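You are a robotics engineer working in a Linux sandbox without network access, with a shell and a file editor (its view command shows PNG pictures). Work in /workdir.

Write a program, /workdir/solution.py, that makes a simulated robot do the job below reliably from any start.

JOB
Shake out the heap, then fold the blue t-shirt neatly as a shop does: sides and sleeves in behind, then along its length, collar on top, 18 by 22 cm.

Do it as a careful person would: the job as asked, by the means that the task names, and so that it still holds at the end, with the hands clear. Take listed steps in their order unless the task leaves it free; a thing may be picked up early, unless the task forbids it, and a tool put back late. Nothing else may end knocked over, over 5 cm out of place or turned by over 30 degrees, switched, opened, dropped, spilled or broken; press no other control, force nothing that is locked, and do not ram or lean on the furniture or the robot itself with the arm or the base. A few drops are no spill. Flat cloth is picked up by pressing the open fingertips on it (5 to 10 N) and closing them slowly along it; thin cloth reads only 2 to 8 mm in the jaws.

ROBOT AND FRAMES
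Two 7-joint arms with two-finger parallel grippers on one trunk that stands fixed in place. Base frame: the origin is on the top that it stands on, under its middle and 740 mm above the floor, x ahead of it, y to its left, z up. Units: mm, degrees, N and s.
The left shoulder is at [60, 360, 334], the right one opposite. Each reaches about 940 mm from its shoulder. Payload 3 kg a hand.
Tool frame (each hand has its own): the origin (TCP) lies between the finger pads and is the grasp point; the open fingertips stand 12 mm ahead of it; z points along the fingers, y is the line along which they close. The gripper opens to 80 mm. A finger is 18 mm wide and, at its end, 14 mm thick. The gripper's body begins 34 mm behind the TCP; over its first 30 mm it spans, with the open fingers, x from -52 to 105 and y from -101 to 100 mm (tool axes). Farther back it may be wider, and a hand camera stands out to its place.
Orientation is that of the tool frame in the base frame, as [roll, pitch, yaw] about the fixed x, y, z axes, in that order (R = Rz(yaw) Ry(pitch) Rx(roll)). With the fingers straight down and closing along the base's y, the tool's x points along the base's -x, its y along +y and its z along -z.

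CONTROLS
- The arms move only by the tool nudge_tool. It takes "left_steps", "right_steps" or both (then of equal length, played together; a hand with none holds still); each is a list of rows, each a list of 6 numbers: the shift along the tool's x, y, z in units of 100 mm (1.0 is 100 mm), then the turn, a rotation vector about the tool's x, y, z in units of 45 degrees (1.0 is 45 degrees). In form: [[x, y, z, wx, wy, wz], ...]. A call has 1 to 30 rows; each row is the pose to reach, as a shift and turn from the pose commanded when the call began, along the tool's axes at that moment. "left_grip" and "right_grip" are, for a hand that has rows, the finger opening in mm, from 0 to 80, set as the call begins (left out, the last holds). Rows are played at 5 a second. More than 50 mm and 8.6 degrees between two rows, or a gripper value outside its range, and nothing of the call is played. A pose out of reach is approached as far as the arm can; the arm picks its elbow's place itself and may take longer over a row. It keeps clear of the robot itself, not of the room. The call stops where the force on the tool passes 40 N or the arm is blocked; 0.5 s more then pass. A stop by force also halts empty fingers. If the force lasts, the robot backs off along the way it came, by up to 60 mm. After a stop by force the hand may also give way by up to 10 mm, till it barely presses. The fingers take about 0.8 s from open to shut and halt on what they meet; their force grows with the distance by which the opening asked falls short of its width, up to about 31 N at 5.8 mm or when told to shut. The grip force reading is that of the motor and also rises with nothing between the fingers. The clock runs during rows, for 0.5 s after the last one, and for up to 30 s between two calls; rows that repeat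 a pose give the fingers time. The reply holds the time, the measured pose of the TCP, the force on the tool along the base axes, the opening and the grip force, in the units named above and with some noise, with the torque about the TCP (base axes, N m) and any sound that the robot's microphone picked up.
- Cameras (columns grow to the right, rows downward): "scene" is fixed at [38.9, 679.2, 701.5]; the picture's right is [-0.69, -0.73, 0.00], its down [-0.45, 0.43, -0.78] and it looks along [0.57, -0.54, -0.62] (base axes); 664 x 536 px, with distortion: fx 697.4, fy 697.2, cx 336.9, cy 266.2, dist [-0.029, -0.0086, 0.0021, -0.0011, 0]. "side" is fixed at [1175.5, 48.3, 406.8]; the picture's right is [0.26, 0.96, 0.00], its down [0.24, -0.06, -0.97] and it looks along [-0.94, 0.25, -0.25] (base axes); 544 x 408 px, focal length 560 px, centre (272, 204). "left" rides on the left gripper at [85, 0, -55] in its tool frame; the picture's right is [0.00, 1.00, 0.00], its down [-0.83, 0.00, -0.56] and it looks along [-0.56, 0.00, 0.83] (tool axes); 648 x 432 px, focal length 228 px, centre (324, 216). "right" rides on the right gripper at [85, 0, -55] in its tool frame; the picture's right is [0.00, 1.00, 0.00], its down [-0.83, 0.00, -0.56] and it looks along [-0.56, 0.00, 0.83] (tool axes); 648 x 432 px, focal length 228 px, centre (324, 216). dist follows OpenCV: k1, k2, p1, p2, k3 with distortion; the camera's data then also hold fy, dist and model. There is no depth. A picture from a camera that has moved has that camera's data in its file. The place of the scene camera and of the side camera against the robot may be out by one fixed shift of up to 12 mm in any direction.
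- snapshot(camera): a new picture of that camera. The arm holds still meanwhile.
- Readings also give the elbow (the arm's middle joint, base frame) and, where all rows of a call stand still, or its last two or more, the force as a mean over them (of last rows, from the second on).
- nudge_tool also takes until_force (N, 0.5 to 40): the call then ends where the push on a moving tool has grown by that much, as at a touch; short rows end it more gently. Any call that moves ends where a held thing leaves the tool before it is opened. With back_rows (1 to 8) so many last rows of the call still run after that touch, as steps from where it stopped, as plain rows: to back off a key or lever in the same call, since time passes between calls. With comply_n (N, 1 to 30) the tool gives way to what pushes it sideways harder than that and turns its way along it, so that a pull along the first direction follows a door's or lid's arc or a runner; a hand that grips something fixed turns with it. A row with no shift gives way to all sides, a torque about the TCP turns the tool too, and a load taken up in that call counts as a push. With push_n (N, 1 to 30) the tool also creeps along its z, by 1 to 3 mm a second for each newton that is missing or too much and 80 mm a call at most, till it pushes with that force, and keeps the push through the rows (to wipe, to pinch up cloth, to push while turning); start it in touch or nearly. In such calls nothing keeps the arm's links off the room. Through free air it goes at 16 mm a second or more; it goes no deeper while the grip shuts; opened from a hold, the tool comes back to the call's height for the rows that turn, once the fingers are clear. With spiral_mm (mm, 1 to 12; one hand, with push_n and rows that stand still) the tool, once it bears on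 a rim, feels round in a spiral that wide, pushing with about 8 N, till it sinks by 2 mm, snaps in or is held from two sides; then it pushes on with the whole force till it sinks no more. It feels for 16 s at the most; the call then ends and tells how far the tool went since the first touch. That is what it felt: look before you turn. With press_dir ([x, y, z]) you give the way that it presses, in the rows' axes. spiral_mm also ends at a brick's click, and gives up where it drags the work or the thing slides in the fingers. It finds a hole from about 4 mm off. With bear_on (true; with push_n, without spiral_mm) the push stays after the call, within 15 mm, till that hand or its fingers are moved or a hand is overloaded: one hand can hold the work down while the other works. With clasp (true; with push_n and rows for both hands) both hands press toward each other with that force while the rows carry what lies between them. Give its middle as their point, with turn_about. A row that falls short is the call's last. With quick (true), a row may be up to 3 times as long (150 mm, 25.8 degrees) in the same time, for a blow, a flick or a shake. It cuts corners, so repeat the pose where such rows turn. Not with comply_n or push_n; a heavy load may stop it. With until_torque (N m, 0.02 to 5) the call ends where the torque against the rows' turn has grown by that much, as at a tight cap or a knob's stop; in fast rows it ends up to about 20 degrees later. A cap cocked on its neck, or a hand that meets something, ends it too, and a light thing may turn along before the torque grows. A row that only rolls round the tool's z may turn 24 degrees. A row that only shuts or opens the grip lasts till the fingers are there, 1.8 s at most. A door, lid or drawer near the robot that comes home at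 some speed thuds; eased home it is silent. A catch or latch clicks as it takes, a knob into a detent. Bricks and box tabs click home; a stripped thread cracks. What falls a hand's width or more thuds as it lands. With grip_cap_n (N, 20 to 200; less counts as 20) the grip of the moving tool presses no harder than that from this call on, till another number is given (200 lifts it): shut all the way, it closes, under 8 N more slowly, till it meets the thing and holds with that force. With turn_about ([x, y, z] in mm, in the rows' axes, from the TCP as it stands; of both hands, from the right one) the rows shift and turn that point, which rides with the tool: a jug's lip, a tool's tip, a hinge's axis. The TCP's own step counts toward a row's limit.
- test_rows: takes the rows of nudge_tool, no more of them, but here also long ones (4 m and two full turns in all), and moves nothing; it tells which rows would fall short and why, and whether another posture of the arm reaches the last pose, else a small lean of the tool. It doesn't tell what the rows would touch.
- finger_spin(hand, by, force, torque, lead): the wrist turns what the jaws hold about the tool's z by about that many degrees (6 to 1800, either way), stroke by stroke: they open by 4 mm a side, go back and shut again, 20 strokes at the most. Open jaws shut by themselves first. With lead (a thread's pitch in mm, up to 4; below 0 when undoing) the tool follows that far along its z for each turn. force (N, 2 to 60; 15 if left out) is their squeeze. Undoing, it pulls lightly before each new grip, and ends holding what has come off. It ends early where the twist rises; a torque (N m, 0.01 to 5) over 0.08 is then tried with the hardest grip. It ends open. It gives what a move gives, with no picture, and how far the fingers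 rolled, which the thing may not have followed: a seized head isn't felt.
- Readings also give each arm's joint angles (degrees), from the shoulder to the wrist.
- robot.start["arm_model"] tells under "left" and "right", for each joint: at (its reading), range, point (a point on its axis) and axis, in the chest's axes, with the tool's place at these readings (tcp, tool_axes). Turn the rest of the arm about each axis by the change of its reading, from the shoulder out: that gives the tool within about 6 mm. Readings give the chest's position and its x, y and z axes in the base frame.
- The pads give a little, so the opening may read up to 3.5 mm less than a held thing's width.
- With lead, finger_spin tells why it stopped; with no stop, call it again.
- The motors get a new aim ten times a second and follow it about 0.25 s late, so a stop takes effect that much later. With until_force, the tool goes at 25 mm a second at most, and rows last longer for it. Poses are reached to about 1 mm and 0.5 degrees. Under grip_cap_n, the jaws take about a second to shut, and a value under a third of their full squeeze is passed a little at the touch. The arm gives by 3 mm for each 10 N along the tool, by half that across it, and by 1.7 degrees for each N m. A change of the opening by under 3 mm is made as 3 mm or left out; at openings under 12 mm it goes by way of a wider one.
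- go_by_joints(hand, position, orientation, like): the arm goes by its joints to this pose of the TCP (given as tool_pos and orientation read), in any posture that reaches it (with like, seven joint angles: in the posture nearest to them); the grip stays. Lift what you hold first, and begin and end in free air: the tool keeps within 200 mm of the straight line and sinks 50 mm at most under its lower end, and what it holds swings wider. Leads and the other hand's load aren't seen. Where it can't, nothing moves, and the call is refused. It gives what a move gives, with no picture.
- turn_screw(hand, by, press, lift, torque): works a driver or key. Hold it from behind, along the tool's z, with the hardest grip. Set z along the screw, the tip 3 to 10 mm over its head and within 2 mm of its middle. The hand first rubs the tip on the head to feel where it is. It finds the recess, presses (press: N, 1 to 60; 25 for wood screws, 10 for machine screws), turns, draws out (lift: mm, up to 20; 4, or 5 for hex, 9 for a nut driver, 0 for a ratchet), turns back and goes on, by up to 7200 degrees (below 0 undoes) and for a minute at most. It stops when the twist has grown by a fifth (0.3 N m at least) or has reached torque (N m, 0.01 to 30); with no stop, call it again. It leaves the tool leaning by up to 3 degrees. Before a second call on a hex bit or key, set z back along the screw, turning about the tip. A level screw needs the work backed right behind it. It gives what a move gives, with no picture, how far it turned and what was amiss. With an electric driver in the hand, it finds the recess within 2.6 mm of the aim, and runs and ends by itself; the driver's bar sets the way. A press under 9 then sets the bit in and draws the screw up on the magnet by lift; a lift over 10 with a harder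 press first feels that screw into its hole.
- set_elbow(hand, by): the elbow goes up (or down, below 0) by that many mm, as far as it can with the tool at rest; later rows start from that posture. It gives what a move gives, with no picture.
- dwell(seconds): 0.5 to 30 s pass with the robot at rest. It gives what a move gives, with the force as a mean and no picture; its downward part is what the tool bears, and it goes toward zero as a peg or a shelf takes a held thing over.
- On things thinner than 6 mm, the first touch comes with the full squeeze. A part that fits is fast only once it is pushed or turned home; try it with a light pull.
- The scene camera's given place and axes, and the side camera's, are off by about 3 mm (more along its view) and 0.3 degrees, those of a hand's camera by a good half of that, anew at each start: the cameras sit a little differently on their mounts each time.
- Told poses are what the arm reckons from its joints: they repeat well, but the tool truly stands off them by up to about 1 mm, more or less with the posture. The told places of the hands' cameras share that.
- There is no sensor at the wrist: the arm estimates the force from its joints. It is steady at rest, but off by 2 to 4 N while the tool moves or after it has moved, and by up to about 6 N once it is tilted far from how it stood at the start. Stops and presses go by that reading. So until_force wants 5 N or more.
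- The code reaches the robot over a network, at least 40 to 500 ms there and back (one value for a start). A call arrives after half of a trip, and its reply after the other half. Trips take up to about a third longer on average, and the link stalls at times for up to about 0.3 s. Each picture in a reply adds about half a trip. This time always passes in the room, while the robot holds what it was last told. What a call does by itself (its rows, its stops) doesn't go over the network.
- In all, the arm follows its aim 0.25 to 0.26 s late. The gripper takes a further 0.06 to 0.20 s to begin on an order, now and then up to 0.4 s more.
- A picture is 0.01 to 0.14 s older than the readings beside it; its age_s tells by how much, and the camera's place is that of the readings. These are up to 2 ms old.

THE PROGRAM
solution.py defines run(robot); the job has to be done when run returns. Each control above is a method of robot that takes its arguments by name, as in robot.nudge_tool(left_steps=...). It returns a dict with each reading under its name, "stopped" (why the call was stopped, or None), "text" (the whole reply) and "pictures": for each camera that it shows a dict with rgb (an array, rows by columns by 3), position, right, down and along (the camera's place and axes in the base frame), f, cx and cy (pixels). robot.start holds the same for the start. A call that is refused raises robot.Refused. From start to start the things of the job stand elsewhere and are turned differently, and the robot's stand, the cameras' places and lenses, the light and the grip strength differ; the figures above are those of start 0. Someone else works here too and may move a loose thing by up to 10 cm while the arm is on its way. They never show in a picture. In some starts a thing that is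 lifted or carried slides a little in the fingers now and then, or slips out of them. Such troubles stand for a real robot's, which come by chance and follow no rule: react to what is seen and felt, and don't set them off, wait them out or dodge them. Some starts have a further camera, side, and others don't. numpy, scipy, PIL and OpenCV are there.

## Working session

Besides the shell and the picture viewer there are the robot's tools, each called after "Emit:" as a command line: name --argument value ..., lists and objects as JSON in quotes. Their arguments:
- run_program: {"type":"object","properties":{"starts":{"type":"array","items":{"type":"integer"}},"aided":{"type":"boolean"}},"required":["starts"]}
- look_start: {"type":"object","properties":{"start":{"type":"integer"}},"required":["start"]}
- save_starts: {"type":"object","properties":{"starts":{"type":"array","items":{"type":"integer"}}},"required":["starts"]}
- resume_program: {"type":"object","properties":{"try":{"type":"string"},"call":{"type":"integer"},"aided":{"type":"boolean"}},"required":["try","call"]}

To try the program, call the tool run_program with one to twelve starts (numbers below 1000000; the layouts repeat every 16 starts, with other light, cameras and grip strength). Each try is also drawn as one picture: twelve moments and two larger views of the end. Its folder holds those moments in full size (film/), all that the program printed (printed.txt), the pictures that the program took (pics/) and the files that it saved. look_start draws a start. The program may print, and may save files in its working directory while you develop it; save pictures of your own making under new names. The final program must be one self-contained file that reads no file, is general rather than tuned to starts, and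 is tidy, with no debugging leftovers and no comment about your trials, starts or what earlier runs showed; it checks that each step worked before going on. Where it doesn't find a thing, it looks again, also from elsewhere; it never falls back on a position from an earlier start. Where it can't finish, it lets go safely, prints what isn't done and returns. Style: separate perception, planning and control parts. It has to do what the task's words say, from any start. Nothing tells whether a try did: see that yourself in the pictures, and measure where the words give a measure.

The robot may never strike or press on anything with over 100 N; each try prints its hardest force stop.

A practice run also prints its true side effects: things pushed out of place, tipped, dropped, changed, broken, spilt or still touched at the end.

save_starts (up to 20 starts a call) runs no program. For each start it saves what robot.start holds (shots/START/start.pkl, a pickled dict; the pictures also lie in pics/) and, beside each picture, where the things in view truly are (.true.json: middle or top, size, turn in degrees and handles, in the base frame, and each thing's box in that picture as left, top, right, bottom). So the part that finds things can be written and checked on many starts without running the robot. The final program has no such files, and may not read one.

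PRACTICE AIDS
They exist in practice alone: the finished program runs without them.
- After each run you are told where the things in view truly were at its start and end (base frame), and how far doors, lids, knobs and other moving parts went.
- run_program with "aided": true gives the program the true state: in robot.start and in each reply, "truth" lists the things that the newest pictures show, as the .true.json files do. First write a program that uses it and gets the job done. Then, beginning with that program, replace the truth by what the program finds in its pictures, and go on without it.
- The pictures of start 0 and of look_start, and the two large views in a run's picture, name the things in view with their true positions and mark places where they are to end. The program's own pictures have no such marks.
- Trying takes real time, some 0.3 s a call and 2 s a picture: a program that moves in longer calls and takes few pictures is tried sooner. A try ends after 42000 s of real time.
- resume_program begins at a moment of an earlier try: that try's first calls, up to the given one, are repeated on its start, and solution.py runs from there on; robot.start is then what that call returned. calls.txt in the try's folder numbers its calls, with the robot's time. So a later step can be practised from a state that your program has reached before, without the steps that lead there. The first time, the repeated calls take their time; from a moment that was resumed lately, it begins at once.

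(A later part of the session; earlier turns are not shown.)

```bash
cd /workdir/dev; cat p1_head.py p2_perc.py
```

```text
"""Shake out a heaped t-shirt and fold it shop style with two arms.

The shirt is opened by two corners of its outline, taken up again by the hem, shaken and laid
on its striped front. Both sides are folded onto the plain back, then the collar end is folded
over the hem. The hand cameras look at the result of every step before the next is chosen.

Lengths are in mm and angles in degrees, in the base frame. A tool pose is
[x, y, z, yaw, tilt, roll]: with all angles zero the fingers point down and close along y.
A stance is the poses of the left and the right hand; a path is a series of stances.
"""
import re
from contextlib import suppress
from dataclasses import dataclass
from itertools import combinations, islice, product

import cv2
import numpy as np
from scipy import ndimage
from scipy.spatial.transform import Rotation

BOTH = (0, 1)
NAME = ("left", "right")
SIDE = (1.0, -1.0)
UP = np.array([0.0, 0.0, 1.0])

FOLDED_WIDTH, FOLDED_LENGTH = 180.0, 220.0
HEM_WIDTH, SHIRT_LENGTH, SLEEVE_SPAN = 315.0, 435.0, 420.0


# ---------------------------------------------------------------- geometry

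def dot(a, b):
    return (a * b).sum(-1)


def norm(v):
    return np.linalg.norm(v, axis=-1)


def unit(v):
    return v / np.maximum(norm(v), 1e-9)[..., None]


def left_of(v):
    return np.stack([-v[..., 1], v[..., 0]], -1)


def heading(v):
    return np.degrees(np.arctan2(v[..., 1], v[..., 0]))


def direction(angle):
    return np.stack([np.cos(np.radians(angle)), np.sin(np.radians(angle))], -1)


def wrap(angle, period=360.0):
    return (angle + period / 2) % period - period / 2


def near(points, others):
    """Does each of these points lie close to one of the others?"""
    return others is not None and norm(np.asarray(points)[:, None] - others).min(-1).max() < 70


@dataclass
class Frame:
    """Axes on the table: u runs from the hem to the collar, v to the left of it."""
    origin: np.ndarray
    along: np.ndarray

    @property
    def across(self):
        return left_of(self.along)

    def to_base(self, uv):
        return self.origin + np.asarray(uv, float) @ np.array([self.along, self.across])

    def from_base(self, xy):
        return (np.asarray(xy, float) - self.origin) @ np.array([self.along, self.across]).T

# ---------------------------------------------------------------- perception

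CELL = 2.0
GRID = np.stack(np.meshgrid(np.arange(0, 1000, CELL), np.arange(-850, 850, CELL), indexing="ij"), -1)
FEET = np.array([[0, 0, 55], [60, 360, 80], [60, -360, 80]], float)  # x, y, radius of mast and arms
FINGER_ROW = 0.63  # share of a hand camera's rows that the gripper leaves free
STRIDE = 3.0  # between the points of an outline
BODY_ROWS = np.arange(25, 225, 10.0)  # heights over the hem at which the sides are straight


def blur(image, millimetres):
    return cv2.GaussianBlur(image.astype(np.float32), (0, 0), millimetres / CELL)


def disc(radius):
    size = 2 * int(round(radius / CELL)) + 1
    return cv2.getStructuringElement(cv2.MORPH_ELLIPSE, (size, size))


def grow(mask, radius):
    return cv2.dilate(mask.astype(np.uint8), disc(radius)) > 0


def shrink(mask, radius):
    return ~grow(~mask, radius)


def sample(image, points):
    cells = np.round((np.asarray(points) - GRID[0, 0]) / CELL).astype(int)
    cells = np.clip(cells, 0, np.array(image.shape[:2]) - 1)
    return image[cells[..., 0], cells[..., 1]]


def foot_clearance(points):
    return (norm(points[..., None, :] - FEET[:, :2]) - FEET[:, 2]).min(-1)


class View:
    """A hand camera's picture, mapped onto a level plane just over the table."""

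    def __init__(self, picture, height):
        rays = np.dstack([GRID, np.full(GRID.shape[:2], height)]) - picture["position"]
        depth = np.maximum(rays @ picture["along"], 1.0)
        column = picture["cx"] + picture["f"] * (rays @ picture["right"]) / depth
        row = picture["cy"] + picture["f"] * (rays @ picture["down"]) / depth
        rows, columns = picture["rgb"].shape[:2]
        self.seen = (column > 1) & (column < columns - 2) & (row > 1) & (row < FINGER_ROW * rows)
        rgb = cv2.remap(picture["rgb"], column.astype(np.float32), row.astype(np.float32), cv2.INTER_LINEAR)
        self.log = np.log(blur(rgb, 1.4) + 6)
        tint = self.log[..., 2] - self.log[..., 0]
        warm = tint[self.seen]
        tint -= np.median(warm[warm < np.percentile(warm, 10) + 0.25])
        self.blue = self.seen & (tint > 0.75)
        pale = self.seen & (tint > 0.58) & grow(self.blue, 50)
        self.cloth = (self.seen & (tint > 0.42) & grow(pale, 8)) | (shrink(grow(pale, 12), 12) & (tint > 0.28))

    def stripes(self, shirt):
        """The white lines that only the shirt's front has."""
        red = self.log[..., 0]
        ground = red[self.blue & shirt]
        if not ground.size:
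            return np.zeros_like(shirt)
        ridge = blur(red, 2) - blur(cv2.erode(red, disc(12)), 4)
        return shrink(shirt, 6) & self.seen & (red > np.median(ground) + 0.4) & (ridge > 0.35)


@dataclass
class Table:
    frame: Frame
    low: np.ndarray
    high: np.ndarray

    def margin(self, points):
        """How far points lie inside the table's edges."""
        uv = self.frame.from_base(points)
        return np.minimum(uv - self.low, self.high - uv).min(-1)


def find_table(pictures):
    """The rectangle in which two views agree when they are mapped onto the table's height."""
    first, second = (View(picture, 0.0) for picture in pictures)
    change = blur(first.log - second.log, 3)
    mismatch = np.log(blur(np.abs(change - blur(change, 20)).mean(-1), 5) + 1e-4)
    known = shrink(first.seen & second.seen, 20) & ~grow(first.blue | second.blue, 45)
    known &= (foot_clearance(GRID) > 60) & (GRID[..., 0] > 120)
    if known.sum() < 20000:
        return None
    threshold = np.mean(np.percentile(mismatch[known], [15, 85]))
    known[::2] = known[:, ::2] = False
    points, vote = GRID[known], np.clip(threshold - mismatch[known], -0.3, 0.3)
    edges, middle = np.arange(-1400, 1401, 5.0), 280
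    best, table = 0.0, None
    for angle in np.arange(0, 90, 1.0):
        frame = Frame(np.array([200.0, 0.0]), direction(angle))
        sums = np.histogram2d(*frame.from_base(points).T, (edges, edges), weights=vote)[0]
        sums = np.pad(sums.cumsum(0).cumsum(1), ((1, 0), (1, 0)))
        low, high = [middle - 30] * 2, [middle + 30] * 2
        for axis in (0, 1) * 3:
            band = sums.take(high[1 - axis], 1 - axis) - sums.take(low[1 - axis], 1 - axis)
            low[axis] = band[:middle].argmin()
            high[axis] = len(band) - 1 - band[:middle:-1].argmax()
        score = band[high[1]] - band[low[1]]
        if score > best:
            best, table = score, Table(frame, edges[low], edges[high])
    return table


@dataclass
class Corner:
    index: int
    point: np.ndarray
    inward: np.ndarray
    turn: float
    striped: float


class Sight:
    """The shirt as it lies: its footprint, stripes, outline (anticlockwise) and corners."""

    def __init__(self, views, mask):
        self.mask = mask
        self.area = mask.sum() * CELL ** 2
        self.centre = GRID[mask].mean(0)
        self.stripes = grow(np.any([view.stripes(mask) for view in views], 0), 6)
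        self.outline = self._trace()
        self.corners = self._corners()

    def _trace(self):
        contours = cv2.findContours(self.mask.astype(np.uint8), cv2.RETR_EXTERNAL, cv2.CHAIN_APPROX_NONE)[0]
        cells = max(contours, key=len)[:, 0]
        points = ndimage.gaussian_filter1d(GRID[cells[:, 1], cells[:, 0]], 1.0, axis=0, mode="wrap")
        if dot(left_of(points), np.roll(points, -1, 0)).sum() < 0:
            points = points[::-1]
        points = np.vstack([points, points[0]])
        run = np.r_[0, norm(np.diff(points, axis=0)).cumsum()]
        even = np.arange(0, run[-1], STRIDE)
        return np.stack([np.interp(even, run, column) for column in points.T], -1)

    def _corners(self, reach=9):
        before = unit(self.outline - np.roll(self.outline, reach, 0))
        after = unit(np.roll(self.outline, -reach, 0) - self.outline)
        turn = np.degrees(np.arctan2(dot(left_of(before), after), dot(before, after)))
        peak = (turn == ndimage.maximum_filter1d(turn, 2 * reach + 1, mode="wrap")) & (turn > 38)
        return [self._corner(i, unit(after[i] - before[i]), turn[i]) for i in np.flatnonzero(peak)]

    def _corner(self, index, inward, turn):
        point = self.outline[index]
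        return Corner(index, point, inward, turn, self.striped(point + np.outer(np.arange(8, 26, 2), inward)))

    def rim(self):
        """Places all round the outline, for a heap that has no corners to take."""
        return [self._corner(i, unit(self.centre - self.outline[i]), 0.0) for i in range(0, len(self.outline), 15)]

    def striped(self, points):
        """The share of these points that lie in the striped print."""
        return sample(self.stripes, points).mean()

    def face(self):
        """Which side is up, "front" or "back"; None for a heap or a shirt that shows both."""
        share = self.stripes[self.mask].mean()
        if self.area < 65000 or 0.25 < share < 0.45:
            return None
        return "front" if share >= 0.45 else "back"


def find_shirt(pictures, height=5.0):
    """The largest blue patch that all views show, or None."""
    views = [View(picture, height) for picture in pictures]
    mask = np.any([view.cloth for view in views], 0) & (foot_clearance(GRID) > 0)
    mask &= np.all([ndimage.binary_fill_holes(view.cloth) | ~view.seen for view in views], 0)
    labels, count = ndimage.label(grow(shrink(mask, 3), 3))
    if not count:
        return None
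    blue = np.any([view.blue for view in views], 0)
    sizes = ndimage.sum(blue, labels, np.arange(1, count + 1))
    if sizes.max() * CELL ** 2 < 4000:
        return None
    return Sight(views, ndimage.binary_fill_holes(labels == sizes.argmax() + 1))


def still_there(picture, sight, point):
    """Does a close view show cloth around this point, where the last look found it?"""
    view = View(picture, 5.0)
    expected = shrink(sight.mask, 5) & view.seen & (norm(GRID - point) < 35)
    return expected.sum() < 40 or view.cloth[expected].mean() > 0.7


def same_place(first, second):
    return (first.mask & second.mask).sum() > 0.9 * (first.mask | second.mask).sum()


@dataclass
class Hem:
    frame: Frame
    corners: tuple  # the points at +v and at -v
    face_up: bool
    doubt: float


def find_hem(sight, expected=None):
    """The stretch of the outline that is most like the hem: straight, plain, between two corners."""
    hems = []
    count = len(sight.outline)
    for first in sight.corners:
        for second in sight.corners:
            width = norm(second.point - first.point)
            steps = (second.index - first.index) % count
            if not 0.78 * HEM_WIDTH < width < 1.11 * HEM_WIDTH or steps * STRIDE > 1.25 * width:
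                continue
            edge = sight.outline[(first.index + np.arange(steps)) % count]
            frame = Frame((first.point + second.point) / 2, left_of(unit(second.point - first.point)))
            middle = edge[steps // 6:-steps // 6]
            body = middle + frame.along * np.arange(50, 95, 4)[:, None, None]
            doubt = (abs(width - HEM_WIDTH) / 22 + np.ptp(frame.from_base(edge)[:, 0]) / 16
                     + sum(max(72 - c.turn, c.turn - 115, 0) / 25 for c in (first, second))
                     + 4 * sight.striped(middle + 11 * frame.along)
                     + 4 * (1 - sample(sight.mask, body).mean())
                     - 2 * near([first.point, second.point], expected))
            hems.append(Hem(frame, (first.point, second.point), sight.striped(body) > 0.45, doubt))
    return min((hem for hem in hems if hem.doubt < 3.3), key=lambda hem: hem.doubt, default=None)


class Shape:
    """An outline in axes fitted to its long sides, with the origin in the middle of the hem.

    A guide (side, distances) fits the axes to one side alone, which is that far from the middle.
    """

    def __init__(self, sight, along, guide=None):
        self.sight = sight
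        self.frame = Frame(sight.centre, along)
        self.points = self.frame.from_base(sight.outline)
        self._shift(np.percentile(self.points[:, 0], 4), 0.0, 0.0)
        for _ in range(4):
            middles = guide[0] * (self.edges(guide[0]) - guide[1]) if guide else (self.edges(1) - self.edges(-1)) / 2
            half = len(BODY_ROWS) // 2
            slope = np.median(middles[half:] - middles[:half]) / (BODY_ROWS[half] - BODY_ROWS[0])
            hem = np.median([self.end(v, -1) for v in middles[0] + np.arange(-60, 61, 15)])
            self._shift(hem, np.median(middles - slope * BODY_ROWS), slope)
        self.length = self.points[:, 0].max()

    def _shift(self, u, v, slope):
        self.frame = Frame(self.frame.to_base([u, v]), unit(self.frame.along + slope * self.frame.across))
        self.points = self.frame.from_base(self.sight.outline)

    def edges(self, side):
        return np.array([self.edge(u, side) for u in BODY_ROWS])

    def edge(self, u, side):
        """How far the cloth reaches to one side (+1 or -1) at this height."""
        away = np.abs(self.points[:, 0] - u)
        return (side * self.points[away <= away.min() + STRIDE, 1]).max()

    def end(self, v, way):
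        """Where the cloth ends toward the collar (+1) or the hem (-1) on this line."""
        away = np.abs(self.points[:, 1] - v)
        return way * (way * self.points[away <= away.min() + STRIDE, 0]).max()

    def striped(self, us, vs):
        return self.sight.striped(self.frame.to_base(np.stack(np.meshgrid(us, vs), -1)))


def flat_faults(shape):
    """What keeps a shirt from lying open on its front; empty if it is ready to be folded."""
    shoulders = [shape.end(v, 1) for v in (-90, 90)]
    widths = shape.edges(1) + shape.edges(-1)
    checks = {
        "body not spread": widths[4:].min() > 0.9 * HEM_WIDTH and widths.max() < 1.1 * HEM_WIDTH,
        "wrong length": abs(shape.length - SHIRT_LENGTH) < 28,
        "hem not straight": np.ptp([shape.end(v, -1) for v in np.linspace(-110, 110, 9)]) < 28,
        "shoulders not spread": min(shoulders) > SHIRT_LENGTH - 42 and np.ptp(shoulders) < 22,
        "sleeve underneath": min(shape.edge(320, side) for side in SIDE) > HEM_WIDTH / 2 + 10,
        "front showing": shape.striped(np.arange(50, 330, 4), np.arange(-110, 111, 4)) < 0.12,
    }
    return [fault for fault, fine in checks.items() if not fine]


def package_faults(shape):
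    """What keeps the folded shirt from being a neat package of the right size, collar on top."""
    width, length = package_size(shape)
    chest = shape.striped(np.arange(length - 70, length - 15, 3), np.arange(-55, 56, 3))
    checks = {
        "wrong width": abs(width - FOLDED_WIDTH) < 20,
        "wrong length": abs(length - FOLDED_LENGTH) < 22,
        "not square": shape.sight.area > 0.82 * width * length,
        "front not on top": chest > 0.3,
    }
    return [fault for fault, fine in checks.items() if not fine]


def package_size(shape):
    length, width = np.ptp(shape.points, axis=0)
    return width, length
```

```bash
cd /workdir/dev; cat p3_arm.py p4_plan.py
```

```text
# ---------------------------------------------------------------- planning: the arms

SHOULDERS = np.array([[60.0, 360.0, 334.0], [60.0, -360.0, 334.0]])
UPPER_ARM, FOREARM, WRIST_OFFSET, HAND_LENGTH = 326.6, 392.8, 88.0, 207.0
ARM_RADII = np.array([65, 65, 55, 55, 60, 55, 50, 32, 32, 32, 24, 30.0])
TRUNK = np.array([[0, 0, 30, 55], [25, 0, 100, 45], [-40, 0, 220, 25], [-65, 0, 340, 25], [-100, 0, 480, 25]]
                 + [[60, y, z, 75] for y in (-360, 360) for z in (40, 140, 240, 334)], float)
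FINGERS_DOWN = np.diag([-1.0, 1.0, -1.0])
PARKED = np.array([[350, 430, 430, 0, 0, 0], [350, -430, 430, 0, 0, 0]], float)
LEANS = np.array([(turn, tilt, 0) for turn in (0, -1, 1) for tilt in (0, -12, -24, 12)] + [(0, -36, 0)]
                 + [(0, tilt, roll) for tilt in (0, -20, 12) for roll in (-18, 18)], float)
LEAN_COST = np.abs(LEANS) @ [10, 0.4, 0.8]
LEAN_CHANGE = norm((LEANS[:, None] - LEANS) * [20, 1, 1])
TASTES = np.random.default_rng(0).normal(size=(12, 2, len(LEANS))) * np.linspace(0, 5, 12)[:, None, None] ** 0.5 * 11
ASKEW = (LEANS[:, 1] < -30) | (LEANS[:, 2] != 0)  # no good for a pinch
HOVER, CLEAR = 150.0, 90.0  # tool heights before and just after the work on the cloth
MIDDLE = np.array([410.0, 0.0])  # both arms work well around here
AMPLE = 25.0  # more slack than this is no better


def tool_axes(poses):
    angles = poses[..., [5, 4, 3]].reshape(-1, 3) * [1, -1, 1]
    axes = Rotation.from_euler("xyz", angles, degrees=True).as_matrix() @ FINGERS_DOWN
    return axes.reshape(poses.shape[:-1] + (3, 3))


def unwound(hand, point, yaw):
    """This yaw, counted within the range that the wrist has over this point."""
    middle = heading(point - SHOULDERS[hand]) - 45 * SIDE[hand]
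    return middle + wrap(yaw - middle)


def gap(a, a_radii, b, b_radii):
    """The least distance between two sets of balls."""
    squares = dot(a, a)[..., :, None] + dot(b, b)[..., None, :] - 2 * a @ b.swapaxes(-1, -2)
    return (np.sqrt(np.abs(squares)) - a_radii[:, None] - b_radii).min((-1, -2))


def posture(hand, poses):
    """Balls that cover the arm, elbow up, and its slack: how far it is from its nearest limit."""
    shoulder, point = SHOULDERS[hand], poses[..., :3]
    x, y, z = np.moveaxis(tool_axes(poses), -1, 0)
    head = point - HAND_LENGTH * z
    ahead = unit((head - shoulder) * [1, 1, 0])
    forearm = np.zeros_like(ahead)
    for _ in range(3):
        lean = forearm + 0.8 * ahead
        out = unit(lean - dot(lean, z)[..., None] * z)
        wrist = head - WRIST_OFFSET * out
        span, line = norm(wrist - shoulder), unit(wrist - shoulder)
        base = np.clip(span, 200.0, 715.0)[..., None]
        foot = (UPPER_ARM ** 2 - FOREARM ** 2 + base ** 2) / (2 * base)
        rise = unit(UP - line[..., 2:] * line)
        elbow = shoulder + foot * line + np.sqrt(UPPER_ARM ** 2 - foot ** 2) * rise
        limb = unit(wrist - elbow)
        forearm = unit(limb - 0.215 * np.cross(np.cross(line, rise), limb))
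    bend = np.degrees(np.arctan2(dot(forearm, out), dot(forearm, z)))
    turned = poses[..., 3] - heading(point - shoulder)
    twist = SIDE[hand] * (turned + wrap(np.degrees(np.arctan2(-dot(out, y), -dot(out, x))) - turned))
    palm = point - 66 * z
    balls = np.stack([(shoulder + elbow) / 2, elbow, (2 * elbow + wrist) / 3, (elbow + 2 * wrist) / 3, wrist, head,
                      point - 130 * z, palm, palm + 72 * y, palm - 72 * y, point + 88 * x - 57 * z, point - 15 * z], -2)
    trunk = gap(balls[..., 3:, :], ARM_RADII[3:], TRUNK[:, :3], TRUNK[:, 3])
    twist_left = np.minimum(155 - np.abs(twist + 42), 172 - np.abs(SIDE[hand] * turned + 45))
    return balls, np.min([span - 225, 710 - span, 2 * (bend + 33), 2 * twist_left, trunk - 15], 0)


def stance_slack(left, right):
    """The slack of both arms together, which includes the room between them."""
    (left_balls, left_slack), (right_balls, right_slack) = posture(0, left), posture(1, right)
    room = gap(left_balls, ARM_RADII, right_balls, ARM_RADII) - 25
    return np.minimum(np.minimum(left_slack, right_slack), room)


def divide(path, step, turn=8.0):
    """The stances after a path's first, filled in so that none is far from the one before."""
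    rows = []
    for a, b in zip(path[:-1], path[1:]):
        count = max(norm((b - a)[:, :3]).max() / step, norm((b - a)[:, 3:]).max() / turn, 1)
        rows.extend(np.linspace(a, b, int(np.ceil(count)) + 1)[1:])
    return np.array(rows)


def routes(start, goal):
    """Ways through free air, best first: straight, one hand after the other, or round by the sides."""
    ways = {}
    for via in ([], [PARKED], [np.array([PARKED[0], start[1]]), PARKED], [np.array([start[0], PARKED[1]]), PARKED]):
        last = via[-1] if via else start
        for middle in ([], [np.array([goal[0], last[1]])], [np.array([last[0], goal[1]])]):
            stances = np.array([start, *via, *middle, goal])
            way = stances[1:][np.diff(stances, axis=0).any((1, 2))] if (start != goal).any() else stances[-1:]
            rows = divide([start, *way], 40.0)
            lack = np.minimum(stance_slack(rows[:, 0], rows[:, 1]) - 15, 0)
            ways[way.tobytes()] = (lack.min() + 0.2 * lack.sum() - 0.1 * len(rows), way)
    return [way for _, way in sorted(ways.values(), key=lambda entry: -entry[0])]


@dataclass
class Track:
    """What one hand does with the cloth, from the pinch to the release."""
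    points: np.ndarray
    closing: np.ndarray  # heading of the line along which the fingers close, at each point
    freedom: float  # by how much that heading may be missed
    inward: np.ndarray  # into the cloth at the pinch
    heaped: bool = False  # the hand camera should stay off the cloth


@dataclass
class Place:
    """Where the shirt is to be laid."""
    frame: Frame
    centre: np.ndarray
    merit: float
    usable: bool = None  # known once the next steps have been rehearsed there


@dataclass
class Plan:
    path: np.ndarray  # hover, pinch, the way with the cloth, two stances of retreat
    inward: dict  # for each hand that pinches
    slack: float
    merit: float
    place: Place = None


def choices(hand, track, count, retreat):
    """The poses in which a hand could follow a track, by half-turn, waypoint and lean."""
    poses = np.zeros((2, count, len(LEANS), 6))
    if track is None:
        return poses + PARKED[hand]
    points, closing = np.pad(track.points, ((1, 2), (0, 0)), "edge"), np.pad(track.closing, (1, 2), "edge")
    points[[0, -2, -1], 2] = HOVER, CLEAR, HOVER
    points[-1, :2] += retreat
    first = unwound(hand, points[0], closing[0] + np.array([-90.0, 90.0]))
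    poses[..., :3] = points[:, None]
    poses[..., 3] = np.add.outer(first, closing - closing[0])[..., None] + track.freedom * LEANS[:, 0]
    poses[..., 4:] = LEANS[:, 1:]
    return poses


def cheapest_leans(costs, stiffness):
    """The series of lean pairs with the least sum of costs[waypoint, left, right] and changes."""
    totals = [costs[0]]
    for cost, weight in zip(costs[1:], stiffness):
        half = (totals[-1][:, None, :] + weight * LEAN_CHANGE[:, :, None]).min(0)
        totals.append((half[:, :, None] + weight * LEAN_CHANGE).min(1) + cost)
    leans = [np.unravel_index(totals[-1].argmin(), costs[0].shape)]
    for total, weight in zip(totals[-2::-1], stiffness[::-1]):
        total = total + weight * np.add.outer(*LEAN_CHANGE[list(leans[-1])])
        leans.append(np.unravel_index(total.argmin(), total.shape))
    return np.array(leans[::-1]).T


def best_first(plans):
    return sorted((plan for plan in plans if plan.slack > -30), key=lambda plan: -plan.merit)


def assign(first, second=None, variety=5):
    """The ways to give one or two tracks to the hands, best first; variety adds ones that lean otherwise."""
    plans = {}
    low = np.r_[False, first.points[:, 2] < 50, True, False]
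    steps = np.arange(len(low))
    stiffness = np.where(low[1:] & low[:-1], 3.0, 0.6)
    home = MIDDLE - np.mean([track.points[-1, :2] for track in (first, second) if track], 0)
    retreat = unit(home) * min(norm(home), 70.0)
    for tracks in ((first, second), (second, first)):
        left, right = (choices(hand, tracks[hand], len(steps), retreat) for hand in BOTH)
        slack = stance_slack(left[:, None, :, :, None], right[None, :, :, None, :])
        lack = np.maximum(AMPLE - slack, 0)
        costs = 2 * lack + lack ** 2 / 30 + np.add.outer(LEAN_COST, LEAN_COST)
        costs[:, :, 1, ASKEW] = costs[:, :, 1, :, ASKEW] = 1e6
        inward = {hand: tracks[hand].inward for hand in BOTH if tracks[hand]}
        for i, j, taste in np.ndindex(2, 2, variety):
            a, b = cheapest_leans(costs[i, j] + np.add.outer(*TASTES[taste]), stiffness)
            path = np.stack([left[i, steps, a], right[j, steps, b]], 1)
            effort = 0.03 * np.abs(path[0, :, 3]).sum() + 0.02 * norm(path[1, :, :3] - SHOULDERS)[list(inward)].sum()
            effort += sum(25 * dot(tool_axes(path[1, hand])[:2, 0], inward[hand]) + 25
                          for hand in inward if tracks[hand].heaped)
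            cost = costs[i, j, steps, a, b]
            plans[path.tobytes()] = Plan(path, inward, slack[i, j, steps, a, b].min(),
                                         -(cost.max() + cost.mean()) / 2 - effort)
    return best_first(plans.values())


# ---------------------------------------------------------------- planning: the cloth

TOUCH = 27.0  # tool height from which the fingers feel their way down
INSET = 13.0  # of a pinch from the cloth's edge
HEM_PINCH, SLEEVE_PINCH = 16.0, 335.0  # where along the shirt a side is taken
HEM_GRIP = HEM_WIDTH - 38
SPREAD_GRIP = 460.0
CORNER_INSET = 10.0  # of a shoulder pinch from the folded edge
SHOULDER_GRIP = FOLDED_WIDTH - 4
COLLAR_SHORT = 40.0  # the hands stop this far before the hem; the collar then unrolls over it
SIDE_WIPE, COLLAR_WIPE = 58.0, 80.0
ROLL_LIFT = 45.0  # the collar end is rolled over this low, so that the sleeves cannot drop out
RISE = 5  # waypoints from the pinch up to where the shirt hangs
FLAT_SHIRT = np.array([(u, side * v) for side in (1, -1) for u, v in
                       ((0, 0), (0, 80), (0, 160), (130, 160), (260, 205), (350, 220), (405, 165), (440, 60))], float)
HALF_OPEN_SHIRT = np.array([(u, side * v) for side in (1, -1) for u, v in
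                            ((0, 0), (0, 240), (140, 180), (280, 165), (290, 0))], float)


def look_stance(spot):
    """Both cameras look down on this spot, or as near to it as the arms reach."""
    for share in np.linspace(0, 1, 21):
        x, y = spot + share * (MIDDLE - spot)
        stance = np.array([[max(x + 50, 340), y + 150 * side, 520, 0, -18, 0] for side in SIDE])
        if stance_slack(*stance) > 15:
            break
    return stance


def survey_stance(x):
    return np.array([[x, 200 * side, 620, 0, -14, 0] for side in SIDE], float)


def arc(start, shift, end_height, lift, freedom, wipe):
    """Turn a piece of cloth over along a half ellipse, flattened at this lift; then wipe on, level."""
    angles = np.radians(np.arange(0, 181, 30))
    ground = np.vstack([start + np.outer(1 - np.cos(angles), shift) / 2, start + shift + wipe * unit(shift)])
    heights = np.linspace(TOUCH, end_height, len(angles)) + np.minimum(0.4 * norm(shift) * np.sin(angles), lift)
    points = np.column_stack([ground, np.append(heights, end_height)])
    return Track(points, np.full(len(points), heading(shift)), freedom, unit(shift))


def side_track(frame, side, u, reach):
    """Fold in the edge that reaches out this far at u; the cloth gathered in the pinch shortens the way."""
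    overhang = reach - FOLDED_WIDTH / 2
    gathered = np.interp(u, (100, 300), (22, 30))
    travel = 2 * np.interp(overhang, (0, 25, 55, 200), (0, 20, 55 - gathered, 200 - gathered))
    return arc(frame.to_base([u, side * (reach - INSET)]), -side * travel * frame.across, 30.0, 100.0, 20.0, SIDE_WIPE)


def side_tracks(shape, side):
    """For the hem's corner and for the sleeve: a track for whatever still stands out there on this side."""
    limit = FOLDED_WIDTH / 2 + 14
    beyond = shape.points[side * shape.points[:, 1] > limit]
    tracks = []
    for part, aim in ((beyond[beyond[:, 0] < 200], HEM_PINCH), (beyond[beyond[:, 0] >= 200], SLEEVE_PINCH)):
        if len(part) > 2:
            reach = side * part[:, 1]
            whole_flap = reach.max() > FOLDED_WIDTH / 2 + 47
            u = max(part[(reach - 0.5 * whole_flap * np.abs(part[:, 0] - aim)).argmax(), 0], HEM_PINCH)
            tracks.append(side_track(shape.frame, side, u, max(shape.edge(u, side), limit)))
    return tracks


def plan_side(tracks):
    """With both hands at once if that can be done, else the longer track alone."""
    longer = max(tracks, key=lambda track: norm(track.points[-1] - track.points[0]))
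    return assign(*tracks) + (assign(longer) if len(tracks) > 1 else [])


def length_track(frame, start, side, wipe):
    """Carry a shoulder over to the hem, drawing it out to the full width on the way."""
    track = arc(frame.to_base(start), (COLLAR_SHORT - start[0]) * frame.along, 42.0, ROLL_LIFT, 15.0, wipe)
    share = np.minimum(np.arange(len(track.points)) / 2, 1)
    track.points[:, :2] += np.outer(share, (side * SHOULDER_GRIP / 2 - start[1]) * frame.across)
    return track


def plan_length(shape):
    """Both shoulders are taken at the very corners, so that the folded edges stay where they are."""
    lines = [side * (shape.edge(shape.length - 45, side) - CORNER_INSET) for side in SIDE]
    u = np.mean([max(shape.end(v, 1), shape.length - 25) for v in lines]) - INSET
    for wipe in (COLLAR_WIPE, COLLAR_WIPE / 3):
        yield from assign(*[length_track(shape.frame, (u, v), side, wipe) for v, side in zip(lines, SIDE)], 12)[:35]


def plan_stroke(frame):
    """Stroke the collar flat, toward the hem, with one wide open hand."""
    points = np.array([np.append(frame.to_base([u, 0]), z) for u, z in ((115, 60), (85, 44), (30, 38), (-45, 32))])
    return assign(Track(points, np.full(len(points), heading(frame.across)), 15.0, -frame.along))


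def fold_plans(frame, variety=1):
    """The plans for each of the three folds of a shirt that lies flat here, the hardest first."""
    yield assign(*[length_track(frame, (SHIRT_LENGTH - 32, side * 75), side, COLLAR_WIPE) for side in SIDE], variety)
    for side in SIDE:
        yield assign(side_track(frame, side, HEM_PINCH, HEM_WIDTH / 2),
                     side_track(frame, side, SLEEVE_PINCH, SLEEVE_SPAN / 2), variety)


def fold_merit(frame):
    """How well the arms could fold a shirt that lies flat here; zero at best."""
    slack = min(max((plan.slack for plan in plans), default=-40.0) for plans in fold_plans(frame))
    return 3 * min(slack - 15, 0)


def regrip_merit(frame, flat_places):
    """How well the arms could take the hem of a shirt that lies half open here and lay it flat; zero at best."""
    hem = Frame(frame.to_base([265, 0]), -frame.along)
    plans = plan_hem_lay(hem, hem.to_base([(0, side * HEM_WIDTH / 2) for side in SIDE]), flat_places[:8], 1)
    return (plans[0].merit - flat_places[0].merit) / 2 if plans else -100.0


def find_places(table, footprint, next_merit):
    """For each direction, the best place on the table to lay this footprint for the next steps."""
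    grid = np.stack(np.meshgrid(np.arange(250, 500, 8.0), np.arange(-200, 201, 40.0)), -1)
    middle = np.array([footprint[:, 0].max() / 2, 0.0])
    places = []
    for angle in heading(table.frame.along) + np.arange(0, 360, 22.5):
        points = grid[..., None, :] + Frame(np.zeros(2), direction(angle)).to_base(footprint - middle)
        margins = np.minimum(table.margin(points), foot_clearance(points) - 15).min(-1)
        merits = 2 * np.minimum(margins - 8, 0) - norm(grid - MIDDLE) / 12
        best = Place(None, None, -150.0)
        for line in np.argsort(-merits.max(-1)):
            centre, merit = grid[line, merits[line].argmax()], merits[line].max()
            if merit > best.merit + 3 and margins[line].max() > -15:
                frame = Frame(centre - middle[0] * direction(angle), direction(angle))
                best = max(best, Place(frame, centre, merit + next_merit(frame)), key=lambda place: place.merit)
        if best.frame:
            places.append(best)
    return sorted(places, key=lambda place: -place.merit)


@dataclass
class Pinch:
    point: np.ndarray
    closing: float
    inward: np.ndarray
    heaped: bool


def lay_tracks(pinches, frame, width, drop, hang_height, closing, freedom):
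    """Lift by two pinches, hang the shirt over its far end's place and draw it out toward u = 0.

    The first pinch ends at +v. In the air the fingers close at the given angle to the held edge.
    """
    edge = pinches[0].point - pinches[1].point
    turn = wrap(heading(frame.across) - heading(edge))
    share = np.r_[0, np.linspace(0, 1, RISE)]
    lifts = np.r_[TOUCH, np.linspace(80, hang_height, RISE)]
    centre = (pinches[0].point + pinches[1].point) / 2
    centres = centre + np.outer(share, frame.to_base([drop, 0]) - centre)
    descent = np.array([(drop, hang_height), *np.linspace((drop - 20, hang_height - 165), (60, 60), 4), (15, TOUCH)])
    tracks = []
    for pinch, side in zip(pinches, SIDE):
        rising = centres + side * norm(edge) / 2 * direction(heading(edge) + turn * share)
        sinking = frame.to_base([(u, side * width / 2) for u in descent[:, 0]])
        points = np.vstack([np.column_stack([rising, lifts]), np.column_stack([sinking, descent[:, 1]])])
        twist = turn + wrap(heading(edge) + closing - pinch.closing, 180.0)
        closings = pinch.closing + twist * np.r_[share, np.ones(len(descent))]
        tracks.append(Track(points, closings, freedom, pinch.inward, pinch.heaped))
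    return tracks


def plan_lay(places, orders, make_tracks, variety):
    """The plans for laying the shirt at these places with the pinches in these orders, best first."""
    plans = []
    for place, pinches in product(places, orders):
        turn = abs(wrap(heading(place.frame.across) - heading(pinches[0].point - pinches[1].point)))
        for plan in assign(*make_tracks(pinches, place.frame), variety) if turn < 140 else []:
            plan.merit += place.merit - turn / 10
            plan.place = place
            plans.append(plan)
    return best_first(plans)


def plan_hem_lay(hem_frame, corners, places, variety=2):
    """Lay the shirt flat by the corners of its hem, the same side up as it lies now."""
    def make_tracks(pinches, frame):
        return lay_tracks(pinches, frame, HEM_GRIP, SHIRT_LENGTH, 560.0, 0.0, 20.0)

    inwards = [hem_frame.along - side * hem_frame.across for side in SIDE]
    order = [Pinch(corner + INSET * inward, heading(hem_frame.across), unit(inward), False)
             for corner, inward in zip(corners, inwards)]
    return plan_lay(places, [order], make_tracks, variety)


def corner_pinch(corner):
    return Pinch(corner.point + INSET * corner.inward, heading(corner.inward) + 90, corner.inward, True)


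def corner_pairs(corners, last_held):
    """Pairs of corners to open the shirt by, best first: far apart, sharp, plain and not just tried."""
    pairs = []
    for pair in combinations(corners, 2):
        points = np.array([corner.point for corner in pair])
        distance = norm(points[0] - points[1])
        merit = min(distance, 450) + sum(min(corner.turn, 100) - 120 * corner.striped for corner in pair)
        if near(points, last_held):
            merit -= 400
        if distance > 150:
            pairs.append((merit, pair))
    return [pair for _, pair in sorted(pairs, key=lambda entry: -entry[0])]


def plan_spread(sight, corners, places):
    """Open the shirt by two corners; if it is plain to see which side is up, the front goes down."""
    def make_tracks(pinches, frame):
        width = max(norm(pinches[0].point - pinches[1].point), SPREAD_GRIP)
        return lay_tracks(pinches, frame, width, 290.0, 450.0, 90.0, 30.0)

    first, second = (corner_pinch(corner) for corner in corners)
    if dot(left_of(first.point - second.point), sight.centre - first.point) > 0:
        first, second = second, first
    orders = {"back": [(first, second)], "front": [(second, first)], None: [(first, second), (second, first)]}
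    return plan_lay(places, orders[sight.face()], make_tracks, 2)


def plan_drag(corners):
    """Draw one of these corners toward the middle, where both hands reach it."""
    plans = []
    for corner in corners:
        pinch = corner_pinch(corner)
        way = unit(MIDDLE - pinch.point)
        ground = pinch.point + np.outer([0, 0.1, 0.9, 1], 150 * unit(way - 0.7 * corner.inward))
        points = np.column_stack([ground, [TOUCH, 50, 50, 30]])
        for plan in assign(Track(points, np.full(4, pinch.closing), 30.0, pinch.inward, True)):
            plan.merit -= 100 * dot(way, corner.inward)
            plans.append(plan)
    return best_first(plans)
```

```bash
cd /workdir/dev; cat p5_ctl.py p6_job.py
```

```text
# ---------------------------------------------------------------- control

RAISE = np.array([0.0, 0.0, 1.0, 0.0, 0.0, 0.0])
PINCH_OPENING, RELEASE_OPENING, LOOSE_OPENING, STROKE_OPENING = 40, 32, 16, 70
PRESS = 8.0  # newtons on the open fingertips
TAUT = 5.5  # newtons of pull in stretched cloth
ROWS_PER_CALL = 22  # these turn a hand by less than half a turn


class Setback(Exception):
    """A step went wrong; the hands let go and the next look tells how to go on."""


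def width_of(stance):
    return norm(stance[0, :2] - stance[1, :2])


def with_width(path, width):
    """The same stances with the hands this far apart."""
    path = np.array(path)
    middle = path[..., :2].mean(-2, keepdims=True)
    path[..., :2] = middle + unit(path[..., :2] - middle) * width / 2
    return path


def turn_vectors(matrices):
    """Rotation vectors for a series of turns from rest; they run on past half a turn."""
    quats = np.vstack([[0, 0, 0, 1], Rotation.from_matrix(matrices).as_quat()])
    quats = quats[1:] * np.where(dot(quats[1:], quats[:-1]) < 0, -1, 1).cumprod()[:, None]
    return unit(quats[:, :3]) * np.degrees(2 * np.arctan2(norm(quats[:, :3]), quats[:, 3]))[:, None]


class Arms:
    def __init__(self, robot):
        self.robot = robot
        self.readings = robot.start

    def stance(self):
        poses = []
        for hand in BOTH:
            point = np.array(self.readings[NAME[hand] + "_tool_pos"], float)
            axes = Rotation.from_euler("xyz", self.readings[NAME[hand] + "_orientation"], degrees=True).as_matrix()
            roll, pitch, yaw = Rotation.from_matrix(axes @ FINGERS_DOWN).as_euler("xyz", degrees=True)
            poses.append([*point, unwound(hand, point, yaw), -pitch, roll])
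        return np.array(poses)

    def opening(self, hand):
        return self.readings[NAME[hand] + "_finger_gap"]

    def hold(self, hands):
        """Is there cloth between the shut fingers of all these hands?"""
        return all(1.0 < self.opening(hand) < LOOSE_OPENING - 2 for hand in hands)

    def picture(self, hand):
        return self.robot.snapshot(camera=NAME[hand])["pictures"][NAME[hand]]

    def steps(self, rows, hands):
        """Stances as the robot takes them: shifts and turns along the tools' present axes."""
        now, rows, steps = self.stance(), np.array(rows), {}
        for hand in hands:
            axes = tool_axes(now[hand])
            shifts = (rows[:, hand, :3] - now[hand, :3]) @ axes / 100
            turns = turn_vectors(axes.T @ tool_axes(rows[:, hand])) / 45
            steps[NAME[hand] + "_steps"] = np.hstack([shifts, turns]).tolist()
        return steps

    def first_short(self, path):
        """Ask the robot which of these stances the arms would first fall short of, if any; nothing moves."""
        legs = [divide(leg, 1000.0, 80.0) for leg in zip([self.stance(), *path], path)]
        rows = np.concatenate(legs)[:30]
        strides = np.diff([self.stance(), *rows], axis=0)
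        allowed = (norm(strides[..., :3]).max(1).cumsum() < 3900) & (norm(strides[..., 3:]).max(1).cumsum() < 700)
        short = re.findall(r"fall short: row (\d+)", self.robot.test_rows(**self.steps(rows[allowed], BOTH))["text"])
        return np.searchsorted(np.cumsum([len(leg) for leg in legs]), min(map(int, short))) if short else None

    def rehearse(self, plans, tries=20):
        """The first of these plans that the arms can get to, follow and come away from; or None."""
        for plan in islice(plans, tries):
            core = [plan.path[1] - 14 * RAISE, *plan.path[2:]]
            ways, backs = routes(self.stance(), plan.path[0])[:4], routes(plan.path[-1], PARKED)[:4]
            while ways and backs:
                short = self.first_short([*ways[0], *core, *backs[0]])
                if short is None:
                    return plan
                if 0 <= short - len(ways[0]) < len(core):
                    break
                (ways if short < len(ways[0]) else backs).pop(0)
        return None

    def nudge(self, rows, hands, opening=None, **options):
        """Play stances in one call; returns why it was stopped, or None."""
        if opening is not None:
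            options.update({NAME[hand] + "_grip": opening for hand in hands})
        self.readings = self.robot.nudge_tool(**self.steps(rows, hands), **options)
        return self.readings["stopped"]

    def move(self, path, hands=BOTH, step=44.0, opening=None):
        """Go through these stances. A row that falls short ends its call; a few such rows are passed over."""
        rows, misses = list(path), 0
        while rows:
            rows = list(divide([self.stance(), *rows], step))
            part = np.array(rows[:ROWS_PER_CALL])
            stopped = self.nudge(part, hands, opening)
            if stopped and "blocked" not in stopped:
                raise Setback(stopped)
            off = (part - self.stance())[:, list(hands)]
            errors = np.maximum(norm(off[..., :3]), np.abs(wrap(off[..., 3:])).max(-1)).max(1)
            reached = len(part) - 1 if errors[-1] < 12 else errors.argmin()
            misses += errors[-1] >= 12
            if misses > 5 or errors[reached] > 30:
                raise Setback("an arm fell short of its aim")
            rows = rows[reached + 1:]

    def raise_elbows(self):
        """The elbows wander as the arms work; the plans count on them being up."""
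        for hand in BOTH:
            sag = posture(hand, self.stance()[hand])[0][1, 2] - self.readings[NAME[hand] + "_elbow"][2]
            if sag > 10:
                with suppress(self.robot.Refused):
                    self.readings = self.robot.set_elbow(hand=NAME[hand], by=float(sag))

    def park_by_joints(self):
        for hand in (0, 1, 0):
            try:
                self.readings = self.robot.go_by_joints(
                    hand=NAME[hand], position=PARKED[hand, :3].tolist(), orientation=[180.0, 0.0, 180.0],
                    like=list(self.robot.start[NAME[hand] + "_joint angles"]))
            except self.robot.Refused:
                continue

    def travel(self, goal, opening=None):
        """Take the empty hands to a stance; arms that find no way there are parked first."""
        for _ in range(3):
            way = next((way for way in routes(self.stance(), goal) if self.first_short(way) is None), None)
            if way is not None:
                with suppress(Setback):
                    return self.move(way, opening=opening)
            self.park_by_joints()
        raise Setback("the arms find no way")

    def pictures_from(self, stance):
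        self.travel(stance)
        self.raise_elbows()
        return [self.picture(hand) for hand in BOTH]

    def pinch(self, stance, inward):
        """Press the open fingertips on the cloth and close them; a hand that misses tries farther in."""
        stance, hands = stance.copy(), list(inward)
        for _ in range(4):
            self.move([stance + height * RAISE for height in (30, 15, 0)], hands, opening=PINCH_OPENING)
            self.nudge([self.stance()] * 4, hands, push_n=PRESS)
            self.nudge([self.stance()], hands, opening=0, push_n=PRESS)
            if any(self.opening(hand) > 7 for hand in hands):
                self.nudge([self.stance() + 4 * RAISE] * 3, hands, opening=0)
            hands = [hand for hand in hands if not self.hold([hand])]
            if not hands:
                return
            for hand in hands:
                stance[hand, :2] += 7 * inward[hand]
        raise Setback("the fingers caught no cloth")

    def carry(self, path, hands, step=44.0):
        """Move with the cloth; if one hand loses it, the other still takes it to the path's end."""
        try:
            self.move(path, hands, step)
        except Setback:
            if self.hold(hands):
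                raise
            nearest = norm((path - self.stance())[:, hands, :3]).sum(1).argmin()
            self.move(path[min(nearest + 1, len(path) - 1):], hands, step)

    def stretch(self, goal):
        """Draw the hands apart to this stance, or till the cloth between them is nearly taut."""
        if width_of(goal) < width_of(self.stance()) + 10:
            self.carry(goal[None], BOTH)
        elif self.nudge(divide([self.stance(), goal], 20.0), BOTH, until_force=TAUT):
            self.carry(with_width([self.stance()], width_of(self.stance()) - 25), BOTH)

    def shake(self):
        stance = self.stance()
        self.nudge([stance - depth * RAISE for depth in (105, 0, 105, 0, 70, 70, 70, 70)], BOTH, quick=True)

    def release(self, hands, opening=RELEASE_OPENING):
        """Open the fingers; tells whether they held the cloth till then."""
        held = self.hold(hands)
        self.nudge([self.stance()], hands, opening=opening)
        return held

    def withdraw(self, path, hands):
        """Come away from the cloth as a path's last two stances do, from where the hands really are."""
        away = path[-2:].copy()
        away[..., :2] += self.stance()[:, :2] - path[-3, :, :2]
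        try:
            self.move(away, hands)
        except Setback:
            self.let_go()

    def let_go(self):
        """From any state: set down what is held, open the fingers and rise clear of the table."""
        shut = [hand for hand in BOTH if self.opening(hand) < RELEASE_OPENING - 5]
        if shut:
            self.shift_to_height(np.minimum(self.stance()[:, 2], 60))
            self.release(shut)
        self.shift_to_height(np.maximum(self.stance()[:, 2], HOVER))

    def shift_to_height(self, heights):
        """Straight up or down if the arms can, else with a step toward the middle or away from the shoulders."""
        stance = self.stance()
        if np.abs(stance[:, 2] - heights).max() < 10:
            return
        shifts = [0.0, 100 * unit(MIDDLE - stance[:, :2].mean(0)), 70 * unit((stance[:, :3] - SHOULDERS)[:, :2])]
        goals = [np.column_stack([stance[:, :2] + shift, heights, stance[:, 3:]]) for shift in shifts]
        with suppress(Setback):
            self.move([next((goal for goal in goals if self.first_short([goal]) is None), goals[0])])


# ---------------------------------------------------------------- the job

SEARCH_SPOTS = np.array([[400, 0], [400, 290], [400, -290], [280, 0], [500, 0]], float)
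ROUNDS, OPENING_STEPS = 4, 14


class Unfinished(Exception):
    """The job cannot be taken any further."""


class Job:
    def __init__(self, arms):
        self.arms = arms
        self.spot = MIDDLE  # where the shirt is expected
        self.doubted = None  # the last sight that a close view did not bear out
        self.drags = 0  # corners drawn since the shirt was last shaken
        self.flat_places = self.half_open_places = None
        self.place = self.last_held = None  # where the shirt was last laid, and where it was let go

    def do(self):
        self.survey()
        faults = []
        for _ in range(ROUNDS):
            try:
                shape = self.open_out()
                shape = self.fold_sides(shape)
                faults = self.fold_length(shape)
            except Setback as setback:
                faults = [str(setback)]
                self.arms.let_go()
            if not faults:
                return
            print("Not right yet:", ", ".join(faults))
        raise Unfinished(", ".join(faults))

    def survey(self):
        for x in (430, 370, 490):
            pictures = self.arms.pictures_from(survey_stance(x))
            table, sight = find_table(pictures), find_shirt(pictures)
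            if sight:
                self.spot = sight.centre
            if table:
                self.flat_places = find_places(table, FLAT_SHIRT, fold_merit)
            if self.flat_places:
                self.half_open_places = find_places(table, HALF_OPEN_SHIRT, self.regrip_merit)
            if self.half_open_places:
                return
        raise Unfinished("no room to spread the shirt was found on the table")

    def regrip_merit(self, frame):
        return regrip_merit(frame, self.flat_places)

    def look(self, height=5.0):
        """Find the shirt and see it from straight above."""
        spots = [self.spot, *SEARCH_SPOTS]
        for _ in range(8):
            stance = look_stance(spots.pop(0))
            sight = find_shirt(self.arms.pictures_from(stance), height)
            if sight:
                self.spot = sight.centre
                if norm(look_stance(sight.centre) - stance).max() < 65:
                    return sight
                spots.insert(0, sight.centre)
            if not spots:
                break
        raise Unfinished("the shirt was not found")

    def check_unmoved(self, plan, sight):
        """From just over the pinches; skipped if two looks in a row found the shirt in the same place."""
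        doubted, self.doubted = self.doubted, None
        if doubted and same_place(doubted, sight):
            return
        if not all(still_there(self.arms.picture(hand), sight, plan.path[1, hand, :2]) for hand in plan.inward):
            self.doubted = sight
            raise Setback("the shirt may have been moved")

    def handle(self, plan, sight, work):
        """Pinch as planned, do the work, which ends with the release, and rise. Tells whether it went well."""
        hands = list(plan.inward)
        try:
            self.arms.travel(plan.path[0], PINCH_OPENING)
            self.check_unmoved(plan, sight)
            self.arms.pinch(plan.path[1], plan.inward)
            if not work(plan.path[2:-2], hands):
                raise Setback("the cloth slipped out of the fingers")
            self.arms.withdraw(plan.path, hands)
            return True
        except Setback as setback:
            print("Setback:", setback)
            self.arms.let_go()
            return False

    def carry_over(self, plan, sight):
        def work(path, hands):
            self.arms.carry(path, hands, step=25.0)
            return self.arms.release(hands)

        return self.handle(plan, sight, work)

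    def carry_over_and_wipe(self, plan, sight):
        """The end that was pinched stands up in a curl; the opening fingers push it over, flat."""
        def work(path, hands):
            self.arms.carry(path[:-1], hands, step=25.0)
            held = self.arms.release(hands, LOOSE_OPENING)
            with suppress(Setback):
                self.arms.move(path[-1:], hands, step=12.0, opening=RELEASE_OPENING)
            return held

        return self.handle(plan, sight, work)

    def shake_and_lay(self, plan, sight):
        def work(path, hands):
            self.arms.carry(path[:RISE], hands)
            if self.arms.hold(hands):
                self.arms.stretch(path[RISE])
                self.arms.shake()
            self.place, self.spot = plan.place, plan.place.centre
            self.arms.carry(with_width(path[RISE + 1:], width_of(self.arms.stance())), hands)
            self.last_held = self.arms.stance()[:, :2]
            return self.arms.release(hands)

        return self.handle(plan, sight, work)

    def can_fold_at(self, place):
        if place.usable is None:
            place.usable = all(self.arms.rehearse(plans, 5) for plans in fold_plans(place.frame, 3))
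        return place.usable

    def choose_hem_lay(self, hem):
        """Lay the shirt where the arms can make all three folds, or else wherever it fits."""
        plans = plan_hem_lay(hem.frame, hem.corners, self.flat_places)
        if any(self.can_fold_at(place) for place in self.flat_places):
            plans = (plan for plan in plans if self.can_fold_at(plan.place))
        plan = self.arms.rehearse(plans)
        if not plan and self.place:
            self.place.merit -= 60
        return plan

    def loosen(self, sight, hem):
        """Shake the shirt out by two corners (its sleeves, if the hem is known), or get it ready for that."""
        corners = [corner for corner in sight.corners if not (hem and near([corner.point], hem.corners))]
        for pair in corner_pairs(corners, None if hem else self.last_held)[:6]:
            plan = self.arms.rehearse(plan_spread(sight, pair, self.half_open_places))
            if plan:
                print("Shaking the shirt out by two corners")
                self.drags *= not self.shake_and_lay(plan, sight)
                return
            plan = self.arms.rehearse(plan_drag(pair)) if self.drags < 2 else None
            if plan:
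                print("Drawing a corner within reach of both hands")
                self.drags += self.carry_over(plan, sight)
                return
        plan = self.arms.rehearse(plan_drag(sight.rim()))
        if not plan:
            raise Unfinished("the shirt is out of reach")
        print("Drawing the heap apart")
        self.carry_over(plan, sight)

    def open_out(self):
        """Shake the shirt out until it lies flat on its front."""
        shaken, hem_lays = False, 0
        for _ in range(OPENING_STEPS):
            sight = self.look()
            hem = find_hem(sight, self.last_held if shaken else None)
            if hem and shaken:
                shape = Shape(sight, hem.frame.along)
                faults = flat_faults(shape)
                if not faults:
                    return shape
                print("Not flat yet:", ", ".join(faults))
            plan = self.choose_hem_lay(hem) if hem and not hem.face_up and hem_lays < 2 else None
            if plan:
                print("Shaking the shirt out by its hem")
                shaken = self.shake_and_lay(plan, sight)
                hem_lays += shaken
            else:
                shaken, hem_lays = False, 0
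                self.loosen(sight, hem)
        raise Unfinished("the shirt could not be laid flat")

    def choose_fold(self, plans):
        """A fold that the arms can make; a place that allows none is not used again."""
        plan = self.arms.rehearse(plans, 70)
        if not plan:
            self.place.usable = False
            raise Setback("the fold is out of reach")
        return plan

    def fold_side(self, shape, side):
        """Fold one side and its sleeve in, then tuck in whatever still stands out."""
        guide = (-side, shape.edges(-side))
        for attempt in range(5):
            tracks = side_tracks(shape, side)
            if not tracks:
                return shape
            if attempt == 4:
                break
            print("Folding a side in" if attempt == 0 else "Tucking the side in")
            self.carry_over_and_wipe(self.choose_fold(plan_side(tracks)), shape.sight)
            shape = Shape(self.look(), shape.frame.along, guide)
            if abs(shape.length - SHIRT_LENGTH) > 35 or np.abs(shape.edges(-side) - guide[1]).max() > 20:
                raise Setback("the shirt is out of shape")
        raise Setback("a side does not stay folded")

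    def fold_sides(self, shape):
        shape = self.fold_side(shape, 1)
        shape = Shape(shape.sight, shape.frame.along, (1, FOLDED_WIDTH / 2))
        return self.fold_side(shape, -1)

    def stroke(self, frame):
        plan = self.arms.rehearse(plan_stroke(frame))
        if plan:
            print("Smoothing the collar")
            self.arms.travel(plan.path[0], STROKE_OPENING)
            self.arms.move(plan.path[1:2], list(plan.inward))
            self.arms.move(plan.path[2:-2], list(plan.inward), step=12.0)
            self.arms.withdraw(plan.path, list(plan.inward))

    def fold_length(self, shape):
        """Fold the collar end over the hem; returns what is wrong with the package."""
        for _ in range(3):
            print("Folding the collar end over")
            shape = Shape(shape.sight, shape.frame.along)
            plan = self.choose_fold(plan_length(shape))
            self.spot = shape.frame.to_base([FOLDED_LENGTH / 2, 0])
            self.carry_over_and_wipe(plan, shape.sight)
            frame = shape.frame
            shape = Shape(self.look(height=15.0), shape.frame.along)
            if shape.length < SHIRT_LENGTH - 35:
                break
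        print("The folded shirt measures %.0f by %.0f mm" % package_size(shape))
        self.stroke(frame)
        shape = Shape(self.look(height=15.0), shape.frame.along)
        print("The folded shirt measures %.0f by %.0f mm" % package_size(shape))
        return package_faults(shape)


def run(robot):
    arms = Arms(robot)
    try:
        Job(arms).do()
        print("The shirt is folded")
    except (Unfinished, Setback, robot.Refused) as reason:
        print("The shirt is not folded as asked:", reason)
    finally:
        arms.let_go()
```

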